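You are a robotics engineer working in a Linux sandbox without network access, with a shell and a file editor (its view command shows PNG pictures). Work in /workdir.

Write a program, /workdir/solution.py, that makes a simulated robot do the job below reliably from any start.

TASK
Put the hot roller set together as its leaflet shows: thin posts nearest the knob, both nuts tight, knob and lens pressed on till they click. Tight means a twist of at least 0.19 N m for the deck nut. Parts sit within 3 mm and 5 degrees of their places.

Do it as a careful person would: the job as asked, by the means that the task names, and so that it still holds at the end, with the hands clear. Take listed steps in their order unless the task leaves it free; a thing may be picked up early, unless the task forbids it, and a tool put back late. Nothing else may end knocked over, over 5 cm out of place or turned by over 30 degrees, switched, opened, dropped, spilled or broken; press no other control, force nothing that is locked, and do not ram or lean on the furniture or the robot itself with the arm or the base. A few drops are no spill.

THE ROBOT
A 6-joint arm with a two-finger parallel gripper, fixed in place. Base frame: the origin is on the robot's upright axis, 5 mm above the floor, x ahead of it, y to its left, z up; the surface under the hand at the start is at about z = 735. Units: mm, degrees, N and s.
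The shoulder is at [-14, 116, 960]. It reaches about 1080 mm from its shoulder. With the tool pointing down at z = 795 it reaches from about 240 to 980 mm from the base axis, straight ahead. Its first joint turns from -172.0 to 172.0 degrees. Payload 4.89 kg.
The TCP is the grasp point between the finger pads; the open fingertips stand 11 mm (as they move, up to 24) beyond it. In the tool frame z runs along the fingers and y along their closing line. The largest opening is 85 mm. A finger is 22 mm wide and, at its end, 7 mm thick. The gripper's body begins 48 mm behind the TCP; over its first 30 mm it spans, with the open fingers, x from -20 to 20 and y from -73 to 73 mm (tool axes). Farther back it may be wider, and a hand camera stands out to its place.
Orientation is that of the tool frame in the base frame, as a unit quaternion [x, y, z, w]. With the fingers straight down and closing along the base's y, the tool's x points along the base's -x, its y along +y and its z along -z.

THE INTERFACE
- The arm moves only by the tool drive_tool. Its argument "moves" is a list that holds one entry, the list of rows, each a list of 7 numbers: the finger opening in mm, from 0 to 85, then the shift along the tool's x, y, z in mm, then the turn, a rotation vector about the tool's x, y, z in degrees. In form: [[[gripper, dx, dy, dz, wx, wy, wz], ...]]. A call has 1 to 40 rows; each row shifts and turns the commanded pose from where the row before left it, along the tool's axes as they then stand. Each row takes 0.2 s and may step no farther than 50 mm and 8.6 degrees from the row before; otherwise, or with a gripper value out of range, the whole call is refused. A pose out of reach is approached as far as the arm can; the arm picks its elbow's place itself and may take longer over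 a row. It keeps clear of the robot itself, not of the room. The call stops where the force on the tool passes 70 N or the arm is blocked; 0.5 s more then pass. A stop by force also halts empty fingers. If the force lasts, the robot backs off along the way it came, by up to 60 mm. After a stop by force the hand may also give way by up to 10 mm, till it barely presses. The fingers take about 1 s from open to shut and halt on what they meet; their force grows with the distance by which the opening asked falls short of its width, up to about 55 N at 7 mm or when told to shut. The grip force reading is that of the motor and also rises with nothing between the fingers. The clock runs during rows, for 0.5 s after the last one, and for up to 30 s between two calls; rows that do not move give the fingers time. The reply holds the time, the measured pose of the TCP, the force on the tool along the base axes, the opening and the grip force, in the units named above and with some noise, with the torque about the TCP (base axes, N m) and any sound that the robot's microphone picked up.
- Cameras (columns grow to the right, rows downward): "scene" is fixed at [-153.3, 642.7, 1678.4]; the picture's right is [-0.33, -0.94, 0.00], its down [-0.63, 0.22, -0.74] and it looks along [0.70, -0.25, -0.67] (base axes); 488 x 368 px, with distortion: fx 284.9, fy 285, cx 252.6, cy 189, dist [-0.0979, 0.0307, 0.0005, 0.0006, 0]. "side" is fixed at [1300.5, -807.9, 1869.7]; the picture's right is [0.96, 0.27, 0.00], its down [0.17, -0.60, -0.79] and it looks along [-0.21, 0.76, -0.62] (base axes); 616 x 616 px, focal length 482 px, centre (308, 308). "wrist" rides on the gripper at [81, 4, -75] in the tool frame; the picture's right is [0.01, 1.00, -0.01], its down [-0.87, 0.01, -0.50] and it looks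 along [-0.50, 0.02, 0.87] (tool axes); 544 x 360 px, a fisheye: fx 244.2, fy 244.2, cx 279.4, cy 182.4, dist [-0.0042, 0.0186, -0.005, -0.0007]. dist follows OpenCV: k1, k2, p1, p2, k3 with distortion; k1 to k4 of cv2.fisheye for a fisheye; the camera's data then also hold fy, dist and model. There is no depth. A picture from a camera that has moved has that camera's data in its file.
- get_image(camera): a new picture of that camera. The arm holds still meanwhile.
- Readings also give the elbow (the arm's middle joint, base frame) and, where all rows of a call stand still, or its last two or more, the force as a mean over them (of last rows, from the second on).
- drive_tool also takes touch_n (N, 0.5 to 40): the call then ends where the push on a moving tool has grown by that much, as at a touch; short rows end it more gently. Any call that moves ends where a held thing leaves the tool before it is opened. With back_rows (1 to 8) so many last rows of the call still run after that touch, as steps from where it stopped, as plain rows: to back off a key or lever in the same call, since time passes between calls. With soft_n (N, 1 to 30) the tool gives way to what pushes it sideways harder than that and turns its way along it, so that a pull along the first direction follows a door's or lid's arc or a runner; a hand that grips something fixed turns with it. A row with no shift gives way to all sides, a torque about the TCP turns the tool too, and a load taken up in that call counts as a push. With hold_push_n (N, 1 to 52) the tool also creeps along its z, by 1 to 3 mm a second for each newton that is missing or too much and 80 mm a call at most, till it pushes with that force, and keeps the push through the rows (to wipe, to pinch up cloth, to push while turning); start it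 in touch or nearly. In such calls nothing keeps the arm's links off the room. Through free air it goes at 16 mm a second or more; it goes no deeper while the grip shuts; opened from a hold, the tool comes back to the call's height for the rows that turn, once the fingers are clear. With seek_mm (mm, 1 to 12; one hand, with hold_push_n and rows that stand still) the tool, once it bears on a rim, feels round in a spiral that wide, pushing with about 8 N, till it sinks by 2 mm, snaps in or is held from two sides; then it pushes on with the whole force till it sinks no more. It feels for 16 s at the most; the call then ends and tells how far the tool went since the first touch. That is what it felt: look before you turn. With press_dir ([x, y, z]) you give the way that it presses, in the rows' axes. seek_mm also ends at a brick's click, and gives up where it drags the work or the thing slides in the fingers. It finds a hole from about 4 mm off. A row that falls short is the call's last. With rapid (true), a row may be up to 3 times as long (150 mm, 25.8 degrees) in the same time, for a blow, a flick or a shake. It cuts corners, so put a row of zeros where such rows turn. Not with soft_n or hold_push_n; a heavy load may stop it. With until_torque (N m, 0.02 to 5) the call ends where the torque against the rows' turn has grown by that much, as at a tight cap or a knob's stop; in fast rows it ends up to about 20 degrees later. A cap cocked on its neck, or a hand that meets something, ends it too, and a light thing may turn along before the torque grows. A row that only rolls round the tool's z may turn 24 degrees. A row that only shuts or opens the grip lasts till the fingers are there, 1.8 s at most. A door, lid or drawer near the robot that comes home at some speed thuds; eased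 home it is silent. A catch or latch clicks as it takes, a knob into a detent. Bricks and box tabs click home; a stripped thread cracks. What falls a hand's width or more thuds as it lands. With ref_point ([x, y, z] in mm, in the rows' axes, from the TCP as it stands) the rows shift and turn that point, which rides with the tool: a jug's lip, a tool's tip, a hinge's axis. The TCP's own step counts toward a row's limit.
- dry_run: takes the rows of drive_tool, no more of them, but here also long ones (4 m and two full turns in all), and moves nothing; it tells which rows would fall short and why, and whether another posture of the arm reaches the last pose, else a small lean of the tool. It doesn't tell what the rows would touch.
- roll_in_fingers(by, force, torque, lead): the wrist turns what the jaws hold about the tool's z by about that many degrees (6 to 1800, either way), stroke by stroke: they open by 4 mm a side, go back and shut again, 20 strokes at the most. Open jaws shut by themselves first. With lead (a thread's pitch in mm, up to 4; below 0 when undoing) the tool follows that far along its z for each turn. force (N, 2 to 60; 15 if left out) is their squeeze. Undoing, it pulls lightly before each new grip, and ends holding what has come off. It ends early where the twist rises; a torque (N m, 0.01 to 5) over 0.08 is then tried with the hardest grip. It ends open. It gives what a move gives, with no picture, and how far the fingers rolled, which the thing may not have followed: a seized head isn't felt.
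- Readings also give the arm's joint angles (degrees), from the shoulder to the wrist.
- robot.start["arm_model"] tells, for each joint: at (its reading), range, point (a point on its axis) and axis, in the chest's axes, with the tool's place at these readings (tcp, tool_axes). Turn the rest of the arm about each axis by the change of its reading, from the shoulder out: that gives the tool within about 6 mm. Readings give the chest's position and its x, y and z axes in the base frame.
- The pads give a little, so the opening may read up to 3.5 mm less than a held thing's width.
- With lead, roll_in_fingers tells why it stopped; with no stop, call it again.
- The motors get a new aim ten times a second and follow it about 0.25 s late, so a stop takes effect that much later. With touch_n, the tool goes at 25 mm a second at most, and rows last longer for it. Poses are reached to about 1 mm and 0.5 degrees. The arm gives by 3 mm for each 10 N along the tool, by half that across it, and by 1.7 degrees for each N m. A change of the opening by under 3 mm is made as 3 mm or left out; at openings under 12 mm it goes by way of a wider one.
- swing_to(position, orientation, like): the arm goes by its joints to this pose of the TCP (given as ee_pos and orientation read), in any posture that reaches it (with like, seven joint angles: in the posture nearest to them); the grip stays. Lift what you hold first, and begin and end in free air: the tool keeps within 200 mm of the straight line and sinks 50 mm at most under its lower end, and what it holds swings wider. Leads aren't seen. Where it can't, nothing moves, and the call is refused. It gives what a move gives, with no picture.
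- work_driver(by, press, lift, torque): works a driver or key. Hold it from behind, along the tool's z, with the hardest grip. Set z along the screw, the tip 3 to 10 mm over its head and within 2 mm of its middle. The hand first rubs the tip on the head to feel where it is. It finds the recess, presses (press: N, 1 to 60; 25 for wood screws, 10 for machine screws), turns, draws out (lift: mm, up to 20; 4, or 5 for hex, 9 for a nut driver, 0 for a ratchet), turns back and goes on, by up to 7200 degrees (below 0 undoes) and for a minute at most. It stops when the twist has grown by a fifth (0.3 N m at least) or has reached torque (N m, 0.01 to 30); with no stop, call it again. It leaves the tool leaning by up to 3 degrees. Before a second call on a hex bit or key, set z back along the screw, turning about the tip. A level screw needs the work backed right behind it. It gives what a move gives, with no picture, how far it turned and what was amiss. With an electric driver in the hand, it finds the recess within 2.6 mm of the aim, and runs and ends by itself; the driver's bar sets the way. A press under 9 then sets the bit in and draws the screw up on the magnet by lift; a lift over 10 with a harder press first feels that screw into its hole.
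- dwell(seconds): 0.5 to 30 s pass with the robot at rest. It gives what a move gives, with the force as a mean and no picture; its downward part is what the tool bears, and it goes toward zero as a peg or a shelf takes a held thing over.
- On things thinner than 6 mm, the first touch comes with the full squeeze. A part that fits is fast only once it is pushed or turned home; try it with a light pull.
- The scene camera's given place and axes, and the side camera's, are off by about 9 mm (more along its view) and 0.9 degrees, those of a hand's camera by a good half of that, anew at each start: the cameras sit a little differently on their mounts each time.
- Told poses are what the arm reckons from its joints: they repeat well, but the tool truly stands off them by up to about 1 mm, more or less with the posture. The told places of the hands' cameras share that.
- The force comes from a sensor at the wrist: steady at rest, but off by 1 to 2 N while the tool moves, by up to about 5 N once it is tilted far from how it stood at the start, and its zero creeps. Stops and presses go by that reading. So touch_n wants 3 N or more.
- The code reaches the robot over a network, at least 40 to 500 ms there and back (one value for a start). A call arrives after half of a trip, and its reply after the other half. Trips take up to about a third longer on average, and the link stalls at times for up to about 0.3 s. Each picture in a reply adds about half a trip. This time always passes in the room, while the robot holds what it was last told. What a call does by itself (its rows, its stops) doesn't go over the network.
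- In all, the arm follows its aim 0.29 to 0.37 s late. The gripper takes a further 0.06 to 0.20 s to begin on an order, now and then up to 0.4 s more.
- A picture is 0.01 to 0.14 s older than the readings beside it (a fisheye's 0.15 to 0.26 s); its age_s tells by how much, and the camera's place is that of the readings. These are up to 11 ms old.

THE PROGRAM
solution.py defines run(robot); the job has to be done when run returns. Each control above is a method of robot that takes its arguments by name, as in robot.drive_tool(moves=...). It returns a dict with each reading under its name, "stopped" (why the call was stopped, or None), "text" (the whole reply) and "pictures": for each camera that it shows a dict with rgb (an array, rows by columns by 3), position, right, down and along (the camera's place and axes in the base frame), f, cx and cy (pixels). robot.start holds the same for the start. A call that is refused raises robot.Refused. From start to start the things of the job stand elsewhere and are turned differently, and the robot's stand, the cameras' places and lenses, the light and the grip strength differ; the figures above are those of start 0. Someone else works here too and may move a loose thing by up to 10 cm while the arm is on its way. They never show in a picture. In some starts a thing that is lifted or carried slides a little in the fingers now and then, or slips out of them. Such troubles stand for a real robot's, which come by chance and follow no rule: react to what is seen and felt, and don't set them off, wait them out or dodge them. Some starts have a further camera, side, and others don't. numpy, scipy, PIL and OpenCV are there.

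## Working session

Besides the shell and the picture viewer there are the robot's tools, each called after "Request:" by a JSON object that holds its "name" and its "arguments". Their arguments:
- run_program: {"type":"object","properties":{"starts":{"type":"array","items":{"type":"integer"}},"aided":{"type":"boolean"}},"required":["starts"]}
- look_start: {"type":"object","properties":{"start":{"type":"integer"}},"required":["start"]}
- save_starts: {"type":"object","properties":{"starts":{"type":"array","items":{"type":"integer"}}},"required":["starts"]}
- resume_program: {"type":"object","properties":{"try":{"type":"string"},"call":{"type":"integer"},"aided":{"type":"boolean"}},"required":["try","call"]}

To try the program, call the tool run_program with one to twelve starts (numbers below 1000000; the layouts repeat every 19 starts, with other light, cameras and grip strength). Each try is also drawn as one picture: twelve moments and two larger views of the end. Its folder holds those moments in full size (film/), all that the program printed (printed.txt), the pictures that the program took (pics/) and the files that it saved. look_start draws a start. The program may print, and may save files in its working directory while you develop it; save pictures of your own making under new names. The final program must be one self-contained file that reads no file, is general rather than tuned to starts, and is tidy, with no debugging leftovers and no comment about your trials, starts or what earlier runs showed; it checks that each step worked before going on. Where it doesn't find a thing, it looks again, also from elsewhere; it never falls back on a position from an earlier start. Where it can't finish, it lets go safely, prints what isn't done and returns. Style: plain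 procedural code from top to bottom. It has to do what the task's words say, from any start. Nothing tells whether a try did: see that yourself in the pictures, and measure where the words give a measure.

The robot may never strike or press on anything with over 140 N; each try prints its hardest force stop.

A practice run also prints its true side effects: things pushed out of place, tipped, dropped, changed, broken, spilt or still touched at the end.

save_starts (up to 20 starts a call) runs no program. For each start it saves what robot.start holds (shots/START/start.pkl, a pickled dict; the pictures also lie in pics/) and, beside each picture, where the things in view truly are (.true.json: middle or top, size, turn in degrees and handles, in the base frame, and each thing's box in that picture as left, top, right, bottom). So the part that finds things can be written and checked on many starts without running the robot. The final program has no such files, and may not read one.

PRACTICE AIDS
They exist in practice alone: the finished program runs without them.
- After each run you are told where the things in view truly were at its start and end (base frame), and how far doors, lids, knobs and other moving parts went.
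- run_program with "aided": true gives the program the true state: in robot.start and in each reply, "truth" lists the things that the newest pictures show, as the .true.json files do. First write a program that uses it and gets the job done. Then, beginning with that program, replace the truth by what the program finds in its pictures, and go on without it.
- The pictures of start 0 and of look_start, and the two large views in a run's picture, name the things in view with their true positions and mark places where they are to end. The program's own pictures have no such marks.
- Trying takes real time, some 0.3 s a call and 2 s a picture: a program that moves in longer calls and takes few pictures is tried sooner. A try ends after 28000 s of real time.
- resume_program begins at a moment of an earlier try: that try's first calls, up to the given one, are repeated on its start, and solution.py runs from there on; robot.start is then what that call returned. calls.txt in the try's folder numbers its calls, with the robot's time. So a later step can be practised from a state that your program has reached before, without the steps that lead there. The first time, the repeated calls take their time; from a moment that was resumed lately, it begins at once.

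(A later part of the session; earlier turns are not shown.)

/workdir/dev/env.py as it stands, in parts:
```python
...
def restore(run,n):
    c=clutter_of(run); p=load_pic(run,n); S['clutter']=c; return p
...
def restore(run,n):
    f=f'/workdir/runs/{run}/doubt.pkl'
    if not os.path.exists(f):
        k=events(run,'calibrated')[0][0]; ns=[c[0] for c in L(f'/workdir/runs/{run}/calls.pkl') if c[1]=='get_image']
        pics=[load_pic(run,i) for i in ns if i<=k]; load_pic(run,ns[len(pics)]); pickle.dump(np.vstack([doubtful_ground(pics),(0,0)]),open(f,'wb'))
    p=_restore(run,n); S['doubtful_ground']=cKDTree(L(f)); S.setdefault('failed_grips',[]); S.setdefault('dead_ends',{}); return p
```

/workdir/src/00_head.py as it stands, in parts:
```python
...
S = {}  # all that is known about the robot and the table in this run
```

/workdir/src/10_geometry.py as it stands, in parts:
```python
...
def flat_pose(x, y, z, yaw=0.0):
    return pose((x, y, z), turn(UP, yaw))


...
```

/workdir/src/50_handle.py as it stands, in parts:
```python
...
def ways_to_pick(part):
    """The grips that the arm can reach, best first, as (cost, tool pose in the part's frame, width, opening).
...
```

View /workdir/v/a.png

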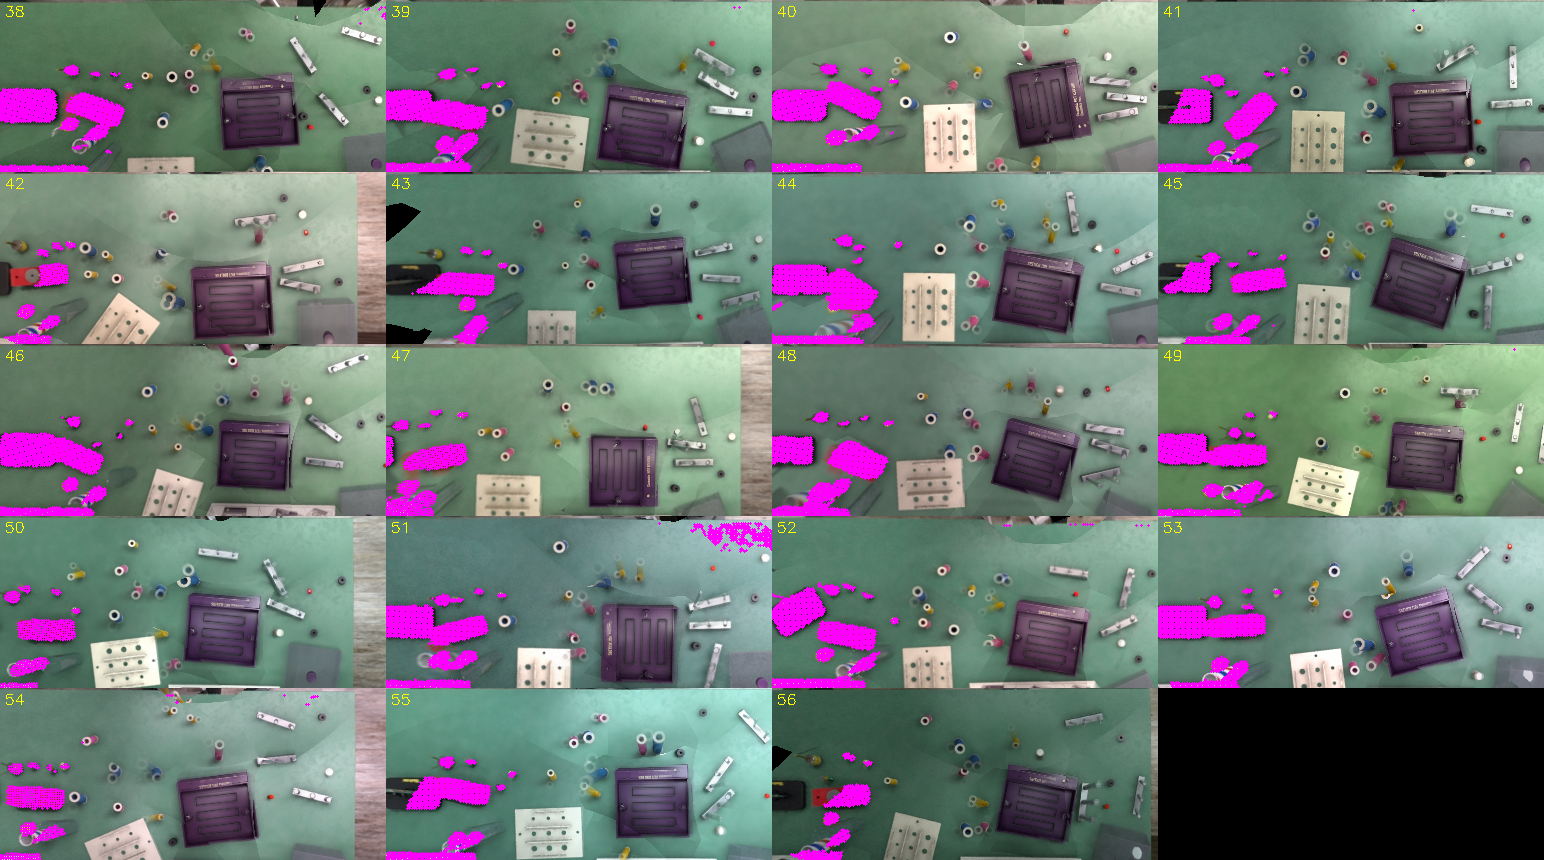

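```bash
cd /workdir && cat > dev/reach.py <<'E'
exec(open('/workdir/dev/env.py').read())
restore('015_start38',74); log=lambda *a:0
S['clutter']=cKDTree([(0,0,0)]); S['leaflet']=(flat_pose(3000,0,0),1.0)
for kind in ('deck','lid'):
    q=[q for q in S['parts'] if q['kind']==kind][0]; keep=S['parts']; S['parts']=[q]
    for r in (1000,1030,1060,1090,1120):
        row=[]
        for yaw in range(0,180,20):
            q['pose']=flat_pose(r,0,S['table'],yaw); row.append(len(ways_to_pick(q)))
        print(kind,r,row)
    S['parts']=keep
E
python3 dev/reach.py
```

```text
deck 1000 [51, 107, 105, 89, 35, 35, 89, 105, 57]
deck 1030 [42, 89, 79, 52, 0, 0, 51, 79, 46]
deck 1060 [32, 69, 56, 18, 0, 0, 18, 53, 34]
deck 1090 [24, 50, 32, 6, 0, 0, 2, 32, 26]
deck 1120 [13, 32, 16, 0, 0, 0, 0, 14, 17]
lid 1000 [62, 66, 66, 62, 66, 66, 62, 66, 66]
lid 1030 [48, 48, 46, 48, 48, 46, 48, 48, 46]
lid 1060 [28, 30, 30, 28, 30, 30, 28, 30, 30]
lid 1090 [18, 16, 16, 18, 16, 16, 18, 16, 16]
lid 1120 [6, 6, 6, 6, 6, 6, 6, 6, 6]
```

```bash
cd /workdir && wc -l src/*.py && cat dev/build.py && cat src/00_head.py src/05_models.py
```

```text
   26 src/00_head.py
   88 src/05_models.py
  120 src/10_geometry.py
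  376 src/20_vision.py
  180 src/25_find.py
   81 src/30_arm.py
  155 src/35_motion.py
   91 src/40_survey.py
  272 src/45_search.py
  292 src/50_handle.py
  219 src/60_steps.py
   59 src/90_run.py
 1959 total
"""build.py [final] [extra.py ...] [checkpoint.pkl]"""
import sys,glob,re,base64,zlib
a=sys.argv[1:]
s=''.join(open(f).read() for f in sorted(glob.glob('/workdir/src/*.py')))
if 'final' in a:
    s=''.join(l for l in s.splitlines(True) if not l.rstrip().endswith('#D'))
else:
    for f in a:
        if f.endswith('.py'): s+='\n\n'+open(f).read()
        if f.endswith('.pkl'): s+='\nRESUME=%r\n'%base64.b64encode(zlib.compress(open(f,'rb').read())).decode()
        if ':' in f:
            import pickle; run,n=f.split(':'); st=pickle.loads([c for c in pickle.load(open(f'/workdir/runs/{run}/calls.pkl','rb')) if c[0]==int(n)][0][4])
            st['clutter']=pickle.load(open(glob.glob(f'/workdir/runs/{run}/ck_*.pkl')[0],'rb'))[1]['clutter']
            s+='\nRESUME=%r\n'%base64.b64encode(zlib.compress(pickle.dumps((int(n),st)))).decode()
    s+=open('/workdir/dev/debug.py').read()
compile(s,'solution.py','exec'); open('/workdir/solution.py','w').write(s); print(len(s.splitlines()),'lines')
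"""Puts the hot roller set together in the order of its leaflet.

The hand camera surveys the table and is calibrated on the case. Each part is
then found anew, picked, measured in the fingers, set in by touch and checked.
Lengths are in mm, angles in degrees; poses are 4 x 4 matrices.
"""
import cv2
import numpy as np
from numpy.linalg import inv
from scipy.ndimage import gaussian_filter, map_coordinates
from scipy.spatial import cKDTree
from scipy.spatial.transform import Rotation

UP = np.array([0.0, 0.0, 1.0])
ROUGH_TABLE_Z = 740.0
TRAVEL_HEIGHT = 115.0
RELEASE = 9.0
GIVE = 0.3
THREAD_LEAD = 1.25
TIGHT, WELL_TIGHT = 0.25, 0.34  # N m; the job asks for 0.19
TRIES = 12
FIRST_STATIONS = ((470, 36), (470, 0), (470, -36), (770, -26), (770, 0), (770, 26))
MORE_STATIONS = ((430, 54), (430, 18), (430, -18), (430, -54), (640, -42), (640, -14), (640, 14), (640, 42),
                 (800, 36), (800, 12), (800, -12), (800, -36))

S = {}  # all that is known about the robot and the table in this run


# ------------------------------------------------------------- part models
# Shapes at nominal size; the size of the set at hand is measured on the case.
# A solid is (form, x, y, half x, half y, bottom, top, edges). Its edges say what a
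# picture is matched on: t top outline, c top crease, b bottom outline, v sides.

def box(x, y, half_x, half_y, bottom, top, edges=""):
    return ("box", x, y, half_x, half_y, bottom, top, edges)


def rod(x, y, radius, bottom, top, edges=""):
    return ("rod", x, y, radius, radius, bottom, top, edges)


def hole(x, y, radius, height):
    return ("hole", x, y, radius, radius, height - 0.01, height, "tc" if height > 2 else "bc")


PITCH = 54.0
ROW = (-PITCH, 0.0, PITCH)
STUD_X = 104.0
LAMP, SHAFT = (-85.0, -118.0), (80.0, -118.0)
FLOOR, LEDGE, DECK_TOP = 14.0, 28.0, 32.0
LEAFLET_SLOPE = 62.0
HEATERS = {"thin heater": 5.0, "medium heater": 7.0, "thick heater": 9.0}
ROLLERS = {"small roller": (11.0, 5.8, "yellow"), "medium roller": (14.0, 7.9, "pink"),
           "large roller": (17.0, 9.9, "blue")}
COUNTS = {**dict.fromkeys(HEATERS, 1), **dict.fromkeys(ROLLERS, 3), "deck": 1, "nut": 2, "lens": 1, "knob": 1, "lid": 1}

SOLIDS = {
    "case": [box(0, -22, 124.8, 117.7, 4.5, FLOOR, "b"), box(0, -117.7, 124.1, 21.7, FLOOR, 28.6, "t"),
             box(0, -118, 125, 22, 27, 27.8, "c"),
             box(0, 94.4, 124.8, 1.5, FLOOR, 32, "t"), box(0, -94.4, 124.8, 1.5, FLOOR, 32),
             rod(*LAMP, 3.7, 28.6, 37.8, "tv"), rod(*SHAFT, 3, LEDGE, 38)]
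    + [box(x, 0, 1.5, 96, FLOOR, 32, "t") for x in (-123.3, 123.3)]
    + [rod(x, 0, r, FLOOR, top) for x in (-STUD_X, STUD_X) for r, top in ((11, LEDGE), (4, 50))]
    + [box(0, y, 75.8, 15.7, FLOOR, 17.8, "bt") for y in ROW],
    "case outline": [box(0, 0, 124.8, 117.7, 4.5, 31, "bt")],
    "deck": [box(0, 0, 119.2, 90.1, 0, 4, "bt")]
    + [hole(x, y, 8.25 + y / 27, 4) for x in ROW for y in ROW] + [hole(x, 0, 4.8, 4) for x in (-STUD_X, STUD_X)]
    + [box(0, y, 82, 2, 4, 22) for y in (-26, 26)] + [box(0, y, 60, 1.5, 4, 10) for y in (-81, 81)],
    "nut": [rod(0, 0, 13.5, 4, 15, "tcv"), rod(0, 0, 8, 0, 4), hole(0, 0, 4.4, 15), hole(0, 0, 4.4, 0)],
    "lens": [rod(0, 0, 7.9, 0, 11.7, "btv"), rod(0, 0, 4, 11.7, 16), hole(0, 0, 4.2, 0)],
    "knob": [rod(0, 0, 12.8, 0, 17.8, "tcv"), hole(0, 0, 3, 0)],
    "lid": [box(0, 0, 86.2, 86.2, 0, 66, "bt"), rod(0, 0, 10.3, 66, 76, "b"), rod(0, 0, 14, 76, 91.2, "btv")],
    "leaflet": [box(0, 147, 207, 147, -1, 0, "t")],
}
for name, post in HEATERS.items():
    SOLIDS[name] = ([box(0, 0, 71.8, 11.7, 0, 12.7, "tc")] + [rod(x, 0, post, 12.7, 62, "v") for x in ROW]
                    + [rod(x, 0, post - 2, 62, 64, "t") for x in ROW])
for name, (outer, bore, _) in ROLLERS.items():
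    SOLIDS[name] = [rod(0, 0, outer - 0.7, 4.3, 54, "bv"), rod(0, 0, outer, 54, 58.3, "bt"), rod(0, 0, outer, 0, 4.3),
                    hole(0, 0, bore, 56.8), hole(0, 0, bore, 1.5)]

COLOURS = {**dict.fromkeys(HEATERS, "plain"), **{name: roller[2] for name, roller in ROLLERS.items()},
           "deck": "light", "nut": "grey", "lens": "red", "knob": "light", "lid": "purple"}
CAPS = ("lens", "knob")
SMALL = ("nut", *CAPS)
RESTING_TILTS = np.array([0, 90, 137, 180])  # upright, on its side, on its cone, upside down

# The leaflet's steps: (part, its place in the case, how high over that it enters, how high it rests unfastened).
STEPS = ([(name, (0, y, FLOOR), 4, 0) for name, y in zip(HEATERS, ROW)]
         + [("deck", (0, 0, LEDGE), 50, 0)]
         + [("nut", (x, 0, DECK_TOP), 18, 6.4) for x in (-STUD_X, STUD_X)]
         + [(name, (x, y, DECK_TOP), 46, 0) for name, y in list(zip(ROLLERS, ROW))[::-1] for x in ROW]
         + [("lens", (*LAMP, 29), 10, 2.5), ("knob", (*SHAFT, 29), 10, 2.5), ("lid", (0, 0, DECK_TOP), 58, 0)])
SLACK = {**dict.fromkeys(COUNTS, 2.0), "nut": 5.5}  # by how much that resting height may differ

# Colour patches of an upright part, seen from above:
# (colour, wanted or unwanted, height, form, outer half size, inner half size).
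PATCHES = {
    "case": [("purple", True, 30, "box", (120, 114), (0, 0)), ("purple", False, 30, "box", (145, 140), (130, 124))],
    "case outline": [("other", True, 30, "box", (120, 114), (0, 0)),
                     ("purple", True, 26, "box", (127, 120), (119, 112)),
                     ("purple", False, 30, "box", (145, 140), (132, 126))],
    "deck": [("light", True, 4, "box", (115, 86), (0, 0)), ("light", False, 4, "box", (136, 107), (123, 94))],
    "nut": [("grey", True, 13, "rod", 12, 0), ("other", False, 10, "rod", 23, 18)],
    "lens": [("red", True, 8, "rod", 6, 0), ("other", False, 8, "rod", 19, 14)],
    "knob": [("light", True, 18, "rod", 11, 0), ("other", False, 11, "rod", 24, 19)],
    "lid": [("purple", True, 89, "rod", 12, 0), ("purple", False, 88, "rod", 28, 21),
            ("green", False, 70, "rod", 70, 0)],
}
for name in HEATERS:
    PATCHES[name] = [("plain", True, 13, "box", (70, 10), (0, 0)), ("plain", False, 13, "box", (84, 21), (75, 15))]
for name, (outer, bore, _) in ROLLERS.items():
    PATCHES[name] = [("light", True, 58, "rod", outer - 1, bore + 1), ("light", False, 58, "rod", bore - 1.5, 0),
                     ("light", False, 58, "rod", outer + 6, outer + 2.5)]
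```

```bash
cd /workdir && cat src/50_handle.py
```

```text
# ------------------------------------------------------- picking and placing

def holds(kind):
    """Where a part may be held: (x, y, height of the fingertips, least height, width, cost)."""
    if kind == "deck":
        return ([(x, 0, 7, 5.5, 56, 0) for x in (-27, 27)]
                + [(x, y, 7, 5.5, 56 if y == 0 else 4, 6 + abs(x) / 10 + abs(y) / 10)
                   for x in (-64, -27, 27, 64) for y in (-26, 0, 26) if (abs(x), y) != (27, 0)])
    if kind in HEATERS:
        return [(x, 0, 32, 15, 2 * HEATERS[kind], abs(x) / 3) for x in ROW]
    if kind in ROLLERS:
        return [(0, 0, 32, 0, 2 * ROLLERS[kind][0], 0)]
    return [{"nut": (0, 0, 4, 2, 27, 0), "lens": (0, 0, 3, 2, 15.6, 0), "knob": (0, 0, 3.5, 2, 25.6, 0),
             "lid": (0, 0, 72, 68, 28.4, 0)}[kind]]


def grips(kind, tilted):
    """Ways to hold a part, as (tool pose in the part's frame, width, cost)."""
    scale, top, found = S["scale"], 2 * middle(kind, np.eye(4))[2], []
    leans = (0, 8, 16, 24, 35, 45) + (55, 70, 90, 110, 125, 135, 145, 180) * tilted
    rise = 12 if kind in HEATERS or kind in ROLLERS else 0
    for x, y, height, least, width, cost in holds(kind):
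        width *= scale
        for lean in {side * lean for lean in leans for side in (-1, 1)}:
            along, across, _ = np.abs(heading(lean))
            reach = np.sign(lean) * min(8 * across, (10 if kind in HEATERS else width / 2) - 2 - 11 * along)
            level = max(height * scale + rise * across, least * scale + 11 * across)
            if kind in SMALL and tilted:
                level = top / 2 if abs(lean) == 90 else level if abs(lean) < 90 else top - 2 - 11 * across
                level -= 3 * (kind == "lens" and abs(lean) < 90 and across > 0.5)
            for yaw in range(0, 360, 180 if kind == "deck" else 15):
                axes = hand_axes(yaw, lean)
                tip = np.array([x * scale, y * scale, level]) + heading(yaw) * reach * (tilted and across > 0.5)
                askew = 4 * abs(heading(yaw)[0]) if kind in HEATERS else 0.0
                found.append((pose(tip - axes[:, 2] * tip_depth(width), axes), width, cost + askew))
        if is_round(kind) and tilted:
            for yaw in (90, -90):
                axes = turn((0, 1, 0), -90) @ hand_axes(yaw)
                found.append((pose((5 - tip_depth(top), 0, top / 2), axes), top, 15))
    found = [(tool, width, cost) for tool, width, cost in found for balls in [hand_balls(width + 6)]
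             if (solid_distance(kind, np.eye(4), apply(tool, balls[:, :3])) > balls[:, 3]).all()]
    return found + [(end_for_end(kind) @ tool, width, cost) for tool, width, cost in found if kind in ROLLERS]


def seat_pose(seat):
    """A place in the case, given as (x, y, z) at nominal size and perhaps a yaw, in the base frame."""
    return S["case"] @ flat_pose(*np.array(seat[:3]) * S["scale"], *seat[3:])


def approach_cost(part, tools, places, opening):
    """How awkward it is to come to these tool poses and leave them; infinite where it can't be done."""
    balls, edge = hand_balls(opening), hull(part["kind"])
    leans = np.degrees(np.arccos(np.clip(-tools[:, 2, 2], -1, 1)))
    roll = np.abs(solve_arm(tools)[0][:, 5])
    lowest = np.array([apply(tool, fingertips(opening - 6))[:, 2].min() for tool in tools])
    cost = np.full(len(tools), np.inf)
    for i in np.flatnonzero(reachable(tools) & (leans < 58) & (roll < 166) & (lowest > S["table"] + 1)):
        carried = np.c_[apply(sized(inv(tools[i]) @ places[i]), edge), np.ones(len(edge))]
        ends = np.array([aloft(tools[i], carried), hover(tools[i])])
        if reachable(ends).all():
            way = [tools[i]] + [tools[i] + t * (end - tools[i]) for end in ends for t in (0.08, 0.2, 0.4, 0.7, 1)]
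            room = clearance(np.array(way), balls, [part]).min()
            if room > 0.5:
                crowding = max(0.0, 150 - S["clutter"].query((tools[i] @ S["mount"])[:3, 3])[0]) / 50
                cost[i] = 40 / (min(room, 14) + 1) + crowding + roll[i] / 90 + leans[i] / 6 + 1.5 * (leans[i] > 4)
    return cost


def ways_to_pick(part):
    """The grips that the arm can reach, best first, as (cost, tool pose in the part's frame, width, opening).

    Where it is cramped, the fingers open less and stand a little aside. Grips that
    have failed before, or that may pinch something else as well, come last.
    """
    T = part["pose"]
    found = [(T @ tool, width, cost) for tool, width, cost in grips(part["kind"], bool(tilt_of(T) > 30))]
    level = min(abs(tool[2, 1]) for tool, _, _ in found) + 0.15
    ways = []
    for tool, width, cost in found:
        if abs(tool[2, 1]) >= level or tool[2, 2] >= -0.5:
            continue
        lift = np.clip(S["table"] + 1.8 - apply(tool, fingertips(width))[:, 2].min(), 0, 3)
        for spare, aside, extra in ((13, 0, 0), (6, 0, 7), (6, 5, 12), (6, -5, 12), (6, 8, 30), (6, -8, 30)):
            near = shifted(tool, lift * UP + aside * unit(np.cross(tool[:3, 1], UP)))
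            total = cost + extra + approach_cost(part, near[None], [T], width + spare)[0]
            if total < np.inf:
                pinches = clearance(near[None], hand_balls(width), [part])[0] < 0
                failures = sum(np.abs(untwist(inv(near) @ other)).max() < 12 for other in S["failed_grips"])
                ways.append((total + 60 * pinches + 20 * failures, inv(T) @ near, width, width + spare))
                if not pinches:
                    break
    return sorted(ways, key=lambda way: way[0])


def right_way_up(kind, in_hand):
    """A roller's ends are alike: the one nearer to the hand counts as its top."""
    return in_hand @ end_for_end(kind) if kind in ROLLERS and in_hand[2, 2] > 0.1 else in_hand


def best_turn(part, in_hand, width, seat):
    """The seat with the yaw that suits a grip best, and its cost."""
    kind = part["kind"]
    yaws = np.arange(0, 360, 15 if is_round(kind) else {"deck": 360, "lid": 90}.get(kind, 180))
    places = np.array([seat_pose((*seat[:3], yaw)) for yaw in yaws])
    costs = approach_cost(part, places @ inv(in_hand), places, width + RELEASE)
    return (*seat[:3], yaws[costs.argmin()]), costs.min()


def direct_way(part, ways, seat):
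    """The best grip that takes a part straight to its seat, or None."""
    kind, best = part["kind"], (np.inf, None)
    for way in ways:
        cost, tool, width, _ = way
        in_hand = right_way_up(kind, inv(tool))
        off_middle = np.linalg.norm(apply(tool, (0, 0, tip_depth(width)))[:2])
        if cost + 2.6 < best[0] and 180 - tilt_of(in_hand) < (17 if kind == "deck" else 25) and off_middle < 33:
            best = min(best, (cost + best_turn(part, in_hand, width, seat)[1], way), key=lambda entry: entry[0])
    log("plan", kind, len(ways), best[0], best[1] and (180 - tilt_of(best[1][1]), best[1][3] - best[1][2]))  #D
    return best[1]


def free_spots(part):
    """Roomy places on the table near a part, within easy reach, and rather not next to other people's things."""
    grid = floor_grid(S["shoulder"], 860, 20)
    radius = np.linalg.norm((grid - S["shoulder"])[..., :2], axis=-1)
    room = np.minimum(room_at(grid + 3 * UP, [part]), table_margin(grid))
    least = max(35, SOLIDS[part["kind"]][0][4] * S["scale"] + 18)
    score = (300 + np.minimum(room, 110 if is_round(part["kind"]) else 150) - np.maximum(abs(radius - 600) - 150, 0) / 2
             - np.linalg.norm((grid - part["pose"][:3, 3])[..., :2], axis=-1) / 12
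             + np.minimum(S["clutter"].query(grid)[0] - least - 140, 0) / 3)
    return [grid[at] for at in peaks(score * (room > least) * (radius > 330) * (radius < 860), 3, 0, 10)]


def rest_leans(kind, in_hand):
    """Leans of the hand at which the held part could rest on the table, with its tilt then."""
    found = []
    for quarter in (0, 90, 180, 270):
        lean = wrap(np.degrees(np.arctan2(in_hand[0, 2], in_hand[2, 2])) + quarter) if abs(in_hand[1, 2]) < 0.7 else 0
        tilt = round(tilt_of(pose(axes=hand_axes(0, lean)) @ in_hand) / 90) * 90
        for short in (0,) if abs(lean) < 30 else (0, 7, 20) if kind in SMALL else (0, 7):
            if abs(lean) - short < 58 and (tilt == 0 or kind not in ("deck", "lid")):
                found.append((tilt + short, lean - np.copysign(short, lean)))
    return sorted(set(found))


def best_rest(part, in_hand, width, lean, spots):
    """The best tool pose that sets the held part on the table with the hand at this lean, or None.

    A part on its side is laid across the arm, as it can then be stood up from either end.
    """
    kind = part["kind"]
    edge = part_balls(kind, in_hand)[:, :3]
    best = (np.inf, None)
    for rank, spot in enumerate(spots):
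        for yaw in range(0, 360, 20):
            tool = pose(axes=hand_axes(yaw, lean))
            lowest = min(apply(tool, edge)[:, 2].min() - 0.4, apply(tool, fingertips(width))[:, 2].min() - 1.8)
            tool = shifted(tool, spot - (*middle(kind, tool @ in_hand)[:2], lowest))
            feet = apply(tool, edge) * (1, 1, 0) + UP * (S["table"] + 3)
            room = np.minimum(room_at(feet, [part]), table_margin(feet) + 15).min()
            if room > 18 and rank < best[0]:
                end_on = abs((tool @ in_hand)[:3, 2] @ unit((spot - S["shoulder"]) * (1, 1, 0)))
                cost = approach_cost(part, tool[None], [tool @ in_hand], width + RELEASE)[0]
                best = min(best, (cost + rank + 200 / room + 8 * end_on, tool), key=lambda entry: entry[0])
    return best[1]


def way_round(part, ways):
    """The grip that sets a part down nearest to upright on a free spot, or None."""
    spots, options, tried = free_spots(part), [], set()
    for way in ways:
        in_hand = right_way_up(part["kind"], inv(way[1]))
        options += [(way[0] + tilt / 2, lean, in_hand, way) for tilt, lean in rest_leans(part["kind"], in_hand)]
    for cost, lean, in_hand, way in sorted(options, key=lambda option: option[0]):
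        if round(lean) not in tried and best_rest(part, in_hand, way[2], lean, spots) is not None:
            log("way round", part["kind"], cost, "pick lean", 180 - tilt_of(part["pose"] @ way[1]), "put lean", lean, way[2:])  #D
            return way
        tried.add(round(lean))
    return None


def measure_held(pic):
    """Measures how the part sits in the fingers, where it may have slid or swung; tells how sure that is.

    One picture hardly shows a slide along the line of sight, so it takes strong evidence to believe in one.
    """
    part, tool = S["held"], pic["tool"]
    kind, before = part["kind"], tool @ S["in_hand"]
    pads = tool @ pose((0, 0, tip_depth(S["width"]) - 8))
    sight = unit(apply(inv(pads), camera_pose(pic)[:3, 3]))
    doubt = lambda x: min(abs(x[:3] @ sight) / 25 + (np.linalg.norm(x[:3]) + abs(x[4])) / 100, 0.3)
    turns = [(0, swing, 0) for swing in range(-20, 21, 4 if is_round(kind) else 2)]
    turns += [(0, 0, side * roll) for roll in np.arange(2, 15, 1.5) for side in (-1, 1) if kind in (*HEATERS, "lid")]
    starts, deepest = [], 12 if kind in SMALL else 16 if kind in ("deck", "lid") else 30
    for angles in turns:
        slides = np.array([(x, 0, z, *angles) for z in range(-8, deepest + 1) for x in range(-8, 9)])
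        slid = [pads @ twist(x) @ inv(pads) @ before for x in slides]
        score = edge_match(kind, slid, [pic]) - [doubt(x) for x in slides]
        starts.append((score.max(), slid[score.argmax()]))
    starts = [before] + [T for _, T in sorted(starts, key=lambda start: -start[0])[:3]]
    results = [assess(kind, T, [pic], (1.5, 0.7, 1.5, 0.3, 2, 2), about=pads) for T in starts]
    results.append(assess(kind, before, [pic], (0.7, 0.7, 0.2, 0.3, 0.4, 1), about=pads))
    T, sure = max(results, key=lambda result: result[1] - doubt(untwist(inv(pads) @ result[0] @ inv(before) @ pads)))
    log("held", kind, round(sure, 2), untwist(inv(pads) @ T @ inv(before) @ pads), "tilt", round(tilt_of(T), 2), off(kind, T), round(results[-1][1], 2))  #D
    if sure > 0.25:
        S["in_hand"] = inv(tool) @ T
    part["pose"] = tool @ S["in_hand"]
    return sure


def pick(part, way):
    """Looks whether the part is still there, grips it and lifts it."""
    kind, (_, tool, width, opening) = part["kind"], way
    S["grip"] = 85.0
    go(hover(part["pose"] @ tool))
    if not relocate(part, [look()]):
        forget(part)
        raise RuntimeError(f"the {kind} is not where it was")
    S["grip"], goal = opening, part["pose"] @ tool
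    S["failed_grips"].append(goal)
    move(goal @ pose((0, 0, -45)))
    unloaded = S["force"][2]
    feel(goal, 6)
    if np.linalg.norm(S["tool"][:3, 3] - goal[:3, 3]) > 4:
        raise RuntimeError(f"the fingers met something at the {kind}")
    set_grip(0)
    log("gripped", S["opening"], width, untwist(inv(goal) @ S["tool"]))  #D
    if not max(width - 3.7, 0.8) < S["opening"] < width + 2.5:
        forget(part)
        raise RuntimeError(f"the fingers missed the {kind}")
    S.update(held=part, width=width, in_hand=right_way_up(kind, inv(S["tool"]) @ part["pose"]), taken_at=S["tool"])
    move(shifted(S["tool"], 12 * UP), 0.3)
    log("load", kind, unloaded - S["force"][2])  #D
    if unloaded - S["force"][2] > (4 if is_round(kind) else 8):
        move(S["taken_at"], 0.2)
        let_go()
        raise RuntimeError(f"the {kind} is caught on something")
    S["failed_grips"].pop()
    move(aloft(S["tool"], moving_balls()[0]), 0.6)
    if measure_held(look()) < (0.25 if kind in (*SMALL, "lid") else 0.4):
        raise RuntimeError(f"the {kind} sits badly in the fingers")


def let_go():
    """Opens the fingers a little and draws the hand back."""
    S["held"] = None
    set_grip(S["opening"] + RELEASE)
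    move(hover(S["tool"]), 0.6)


def settled(kind, T):
    """The pose in which a part comes to rest on the table when it is let go just over it."""
    T = straightened(T, min(apply(sized(T), hull(kind)), key=lambda point: point[2]))
    T = shifted(T, UP * (S["table"] - apply(sized(T), hull(kind))[:, 2].min()))
    return unspun(T) if is_round(kind) else T


def lower(goal):
    """Lowers the held part onto the table and lets go of it."""
    part = S["held"]
    go(aloft(goal, moving_balls()[0]))
    move(shifted(goal, 25 * UP), 0.6)
    feel(goal, 4)
    log("lowered", part["kind"], S["tool"][2, 3] - goal[2, 3], "tilt", tilt_of(S["tool"] @ S["in_hand"]))  #D
    part["pose"] = settled(part["kind"], S["tool"] @ S["in_hand"])
    let_go()


def put_down():
    """Sets the held part on a free spot, as near to upright as the grip allows; else where it was taken."""
    part = S["held"]
    spots = free_spots(part)
    for _, lean in rest_leans(part["kind"], S["in_hand"]):
        goal = best_rest(part, S["in_hand"], S["width"], lean, spots)
        if goal is not None and route(aloft(goal, moving_balls()[0])) is not None:
            return lower(goal)
    return lower(S["taken_at"])


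def make_room(part):
    """Sets aside a loose part that stands in the way of another; tells whether there was one."""
    near = [other for other in S["parts"] if other is not part and other["seat"] is None
            and solid_distance(other["kind"], other["pose"], middle(part["kind"], part["pose"])) < 90]
    for other in sorted(near, key=lambda other: gap(other["pose"], part["pose"])):
        way = way_round(other, ways_to_pick(other))
        if way is not None:
            pick(other, way)
            put_down()
            return True
    return False
```

```bash
cd /workdir && cat src/60_steps.py src/90_run.py
```

```text
# ------------------------------------------------------ the steps of the job

def over(seat, height):
    """The tool pose that holds the part that high over its seat."""
    return shifted(seat_pose(seat), UP * height) @ inv(S["in_hand"])


def standoff(seat):
    """How high the held part is over its seat."""
    return (inv(seat_pose(seat)) @ S["tool"] @ S["in_hand"])[2, 3]


def push(force, rows=4, **options):
    """Presses straight down with a force, then eases off again."""
    down = [round(float(v), 3) for v in -UP @ S["tool"][:3, :3]]
    if down[2] < 0.995:
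        options["press_dir"] = down
    if not drive([S["tool"]] * rows, hold_push_n=force, **options)["stopped"]:
        drive([shifted(S["tool"], UP * GIVE * max(0.0, S["force"][2] - 1))])


def aim(seat, height):
    """Brings the held part over its seat, and there measures both the part and the case in one picture."""
    go(over(seat, height))
    pic = look()
    measure_held(pic)
    measure_case([pic])
    if gap(S["tool"], pic["tool"]) > 5:
        go(aloft(over(seat, height), moving_balls()[0]))


def sink(seat, rest, slack):
    """Lowers the held part till it bears. If that is on a rim, it is nudged, and then feels for the way in."""
    S["clicked"] = False
    for _ in range(3):
        move(over(seat, rest - slack - 2), 0.08, touch_n=4)
        touched = standoff(seat)
        log("touch", touched - rest)  #D
        if touched < rest + slack - 0.5 or S["clicked"]:
            return
        push(7)
        log("pushed", standoff(seat) - rest)  #D
        if standoff(seat) < rest + 1.5 or S["clicked"]:
            return
        if standoff(seat) > touched - 0.7:
            break
    if standoff(seat) > rest + slack:
        push(8, seek_mm=3)
        log("sought", standoff(seat) - rest)  #D


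def set_in(seat, entry, rest):
    """Lowers the held part by touch from the height of its entry to where it should come to rest."""
    part = S["held"]
    kind, entry, rest = part["kind"], entry * S["scale"], rest * S["scale"]
    slack = SLACK[kind]
    seat, cost = best_turn(part, S["in_hand"], S["width"], seat)
    if cost == np.inf:
        raise RuntimeError(f"this grip doesn't take the {kind} to its place")
    aim(seat, max(entry + 22, (TRAVEL_HEIGHT + 1 - seat[2]) * S["scale"]))
    for tries_left in (2, 1, 0):
        aim(seat, entry + 12)
        if approach_cost(part, over(seat, rest)[None], [seat_pose(seat)], S["width"])[0] == np.inf:
            break
        go(over(seat, entry + 3))
        sink(seat, rest, slack)
        proud = standoff(seat) - rest
        slides_home = kind in ROLLERS and 0 < proud < (7 if tries_left else 30)
        if -slack - 1.3 < proud < slack or slides_home or kind in CAPS and S["clicked"]:
            part["pose"] = shifted(seat_pose(seat), UP * rest)
            S["chances"][seat[:3]] = 2
            return let_go()
        move(shifted(S["tool"], UP * (entry + 8 - standoff(seat))), 0.4)
        if proud < 0:
            break
    raise RuntimeError(f"the {kind} did not go into its place")


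def inspect(part, seat, highest):
    """Checks that a part sits at its seat, and no higher than it may; in doubt it looks from more sides."""
    kind = part["kind"]
    turned = flat_pose(0, 0, 0, yaw_of(part["pose"]) - yaw_of(S["case"]))
    set_grip(85)
    pics = [look()]
    for again in (False, True):
        if again:
            pics += look_round(middle(kind, seat_pose(seat)), 200 if is_round(kind) else 260)
        measure_case(pics)
        screens = screens_for(part, part["pose"])
        starts = [shifted(seat_pose(seat), UP * height) @ turned for height in (0, 3, 6, 9)]
        T, sure = max((assess(kind, T, pics, (0.7, 0.7, 3, 2, 2, 2), screens) for T in starts), key=lambda r: r[1])
        offset = (inv(seat_pose(seat)) @ T)[:3, 3]
        askew = 0 if is_round(kind) else abs(wrap(yaw_of(T) - yaw_of(S["case"]), 90))
        log("INSPECT", kind, round(sure, 2), offset, round(tilt_of(T), 1), off(kind, T), "AGAIN" * again)  #D
        if sure > 0.3 and np.hypot(*offset[:2]) < 3 and offset[2] < highest and max(tilt_of(T), askew) < 4:
            part["pose"] = T
            return
    forget(part)
    raise RuntimeError(f"the {kind} doesn't sit in its place")


def spin(angle, step, **options):
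    """Rolls the hand clockwise about its own axis, once the fingers have moved."""
    count = max(1, int(np.ceil(abs(angle) / step)))
    return drive([S["tool"] @ flat_pose(0, 0, 0, angle * i / count) for i in range(count + 1)], **options)


def final_turn(free):
    """Turns a seated nut on in small steps, till a little past tight; gives the highest twist felt.

    The hand bears down on the nut meanwhile, so that the case doesn't turn along.
    """
    torques = [set_grip(0)["moment"][2] - free]
    drive([shifted(S["tool"], -3 * UP)] * 2)
    while len(torques) < 13 and max(torques) < WELL_TIGHT and max(torques[:-3], default=0) < TIGHT:
        torques.append(drive([S["tool"] @ flat_pose(0, 0, 0, 2.5)] * 2)["moment"][2] - free)
    return max(torques)


def tighten(part, seat):
    """Runs a nut down its stud stroke by stroke and tightens it."""
    width = holds("nut")[0][4] * S["scale"]
    around = lambda yaw: pose(seat_pose(seat)[:3, 3] + UP * (6 * S["scale"] + tip_depth(width)), hand_axes(yaw))
    yaws = solve_arm(around(0))[0][5] + np.arange(-165, 166, 5)
    room = clearance(np.array([around(yaw) for yaw in yaws]), hand_balls(width + 6), [part])
    _, last, first = max((min(room[a:b + 1].min(), 2.5) * 45 + yaws[b] - yaws[a] - abs(a + b - len(yaws)) / 10, a, b)
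                         for a in range(len(yaws)) for b in range(a + 6, min(a + 31, len(yaws))))
    begin, stroke = around(yaws[first]), yaws[first] - yaws[last]
    height, torque = part["pose"][2, 3] - seat_pose(seat)[2, 3], 0.0
    log("arc", stroke, room[last:first + 1].min(), height)  #D
    S["grip"] = width + 8
    go(hover(begin))
    move(shifted(begin, 22 * UP))
    if move(begin, touch_n=6)["stopped"]:
        raise RuntimeError("the fingers met something at the nut")
    for _ in range(int(3800 / stroke)):
        free = move(begin)["moment"][2]
        S["grip"] = width - 4
        stopped = spin(stroke, 14 if height > 1.8 else 7, until_torque=0.12)["stopped"]
        height -= THREAD_LEAD * stroke / 360
        if S["opening"] < width - 3.6:
            break
        torque = final_turn(free) if stopped else 0.0
        if torque >= TIGHT:
            break
        S["grip"] = width + 6
        spin(solve_arm(begin)[0][5] - solve_arm(S["tool"])[0][5], 22)
    log("TIGHT", torque, height)  #D
    let_go()
    if torque < TIGHT:
        raise RuntimeError("the nut did not get tight")


def press_home(part, seat):
    """Presses on a cap with the shut fingers, harder each time, till it clicks."""
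    top = seat_pose(seat)[:3, 3] + 2 * middle(part["kind"], np.eye(4))
    yaws = yaw_of(S["tool"]) + 180 + np.arange(0, 360, 15)
    tools = np.array([pose(top, hand_axes(yaw, lean)) @ pose((0, 0, -tip_depth(0))) for lean in (0, 8) for yaw in yaws])
    costs = approach_cost(part, tools, [part["pose"]] * len(tools), 0)
    goal = tools[(costs + np.abs(solve_arm(tools)[0][:, 5] - solve_arm(S["tool"])[0][5]) / 40).argmin()]
    if costs.min() == np.inf:
        raise RuntimeError(f"the fingers can't get at the {part['kind']}")
    set_grip(0)
    go(shifted(goal, 15 * UP))
    S["clicked"] = False
    move(shifted(goal, -2 * UP), 0.06, touch_n=4)
    for force in (20, 36, 52):
        if not S["clicked"]:
            push(force, 12)
    if not S["clicked"]:
        drive([shifted(S["tool"], -UP * GIVE * force) for force in (*range(8, 65, 8), 64, 64, 64, 32, 0)])
    move(hover(goal))
    if not S["clicked"]:
        raise RuntimeError(f"the {part['kind']} did not click")
    S["snapped"].add(seat)


def at_seat(part, seat, rest):
    """Whether a part has been set in at a seat already, and is worth another look there."""
    local = inv(shifted(seat_pose(seat), UP * rest)) @ part["pose"]
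    worth_it = S["chances"].get(seat, 0) > 0 or seat in S["snapped"]
    return worth_it and np.linalg.norm(local[:3, 3]) < 7 and tilt_of(local) < 15


def do_step(kind, seat, entry, rest):
    """Brings a step forward: finds its part, sets it upright within reach, or puts it in and fastens it."""
    loose = [part for part in S["parts"] if part["kind"] == kind and part["seat"] is None]
    if not loose:
        return search_table()
    part = min(loose, key=lambda part: gap(part["pose"], seat_pose(seat)) + 1000 * part.get("out of reach", 0))
    if at_seat(part, seat, rest):
        S["chances"][seat] -= 1
        look_round(middle(kind, part["pose"]), 220, 1)
    else:
        ways = ways_to_pick(part)
        direct = direct_way(part, ways, seat)
        way = direct or way_round(part, ways)
        if way is None:
            part["out of reach"] = part.get("out of reach", 0) + 1
            if make_room(part):
                return None
            raise RuntimeError(f"the fingers can't get at the {kind}")
        pick(part, way)
        S["snapped"].discard(seat)
        if direct is None:
            return put_down()
        set_in(seat, entry, rest)
        if kind in CAPS and S["clicked"]:
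            S["snapped"].add(seat)
    if kind == "nut":
        inspect(part, seat, entry)
        tighten(part, seat)
    elif kind in CAPS and seat not in S["snapped"]:
        inspect(part, seat, entry)
        press_home(part, seat)
    inspect(part, seat, entry if seat in S["snapped"] else 2.5)
    part["seat"] = seat


def open_steps():
    done = [(part["kind"], part["seat"]) for part in S["parts"]]
    return [step for step in STEPS if step[:2] not in done]


def free_hand():
    """Sets down what the hand holds and lifts it clear."""
    if S["held"] is not None:
        move(aloft(S["tool"], moving_balls()[0]), 0.4)
        put_down()
    else:
        set_grip(S["opening"] + RELEASE * (S["grip"] < S["opening"] - 2))
    if aloft(S["tool"], hand_balls(S["opening"]))[2, 3] > S["tool"][2, 3] + 5:
        move(aloft(hover(S["tool"]), hand_balls(85)), 0.6)


def assemble():
    """Works through the leaflet's steps; after a mishap it frees the hand and looks at what has changed."""
    tries, mishap_at = {}, None
    while open_steps():
        step = open_steps()[0]
        tries[step] = tries.get(step, 0) + 1
        if tries[step] > TRIES:
            raise RuntimeError(f"gave up on the {step[0]}")
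        try:
            if mishap_at is not None:
                free_hand()
                search_near(mishap_at)
                mishap_at = None
            do_step(*open_steps()[0])
        except (RuntimeError, ValueError, S["robot"].Refused) as trouble:
            print(f"Looking again: {trouble}.")
            log("TROUBLE", trouble)  #D
            mishap_at = S["tool"][:3, 3]


def begin(robot):
    S.clear()
    S.update(robot=robot, mount_error=np.eye(4), scale=1.0, table=ROUGH_TABLE_Z, parts=[], held=None, grip=85.0,
             clicked=False, snapped=set(), chances={}, failed_grips=[], dead_ends={})
    note(robot.start)
    read_arm_model(robot.start["arm_model"])
    picture(robot.start["pictures"]["wrist"], True)


def run(robot):
    begin(robot)
    for stage in ((survey, assemble), (free_hand,)):
        try:
            for action in stage:
                action()
        except (RuntimeError, ValueError, robot.Refused) as trouble:
            print(f"Stopped: {trouble}.")
            log("STOPPED", trouble)  #D
    left = [step[0] for step in open_steps()]
    print("Not done: " + ", ".join(left) + "." if left else "The hot roller set is put together.")
    log("LEFT", left)  #D
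```

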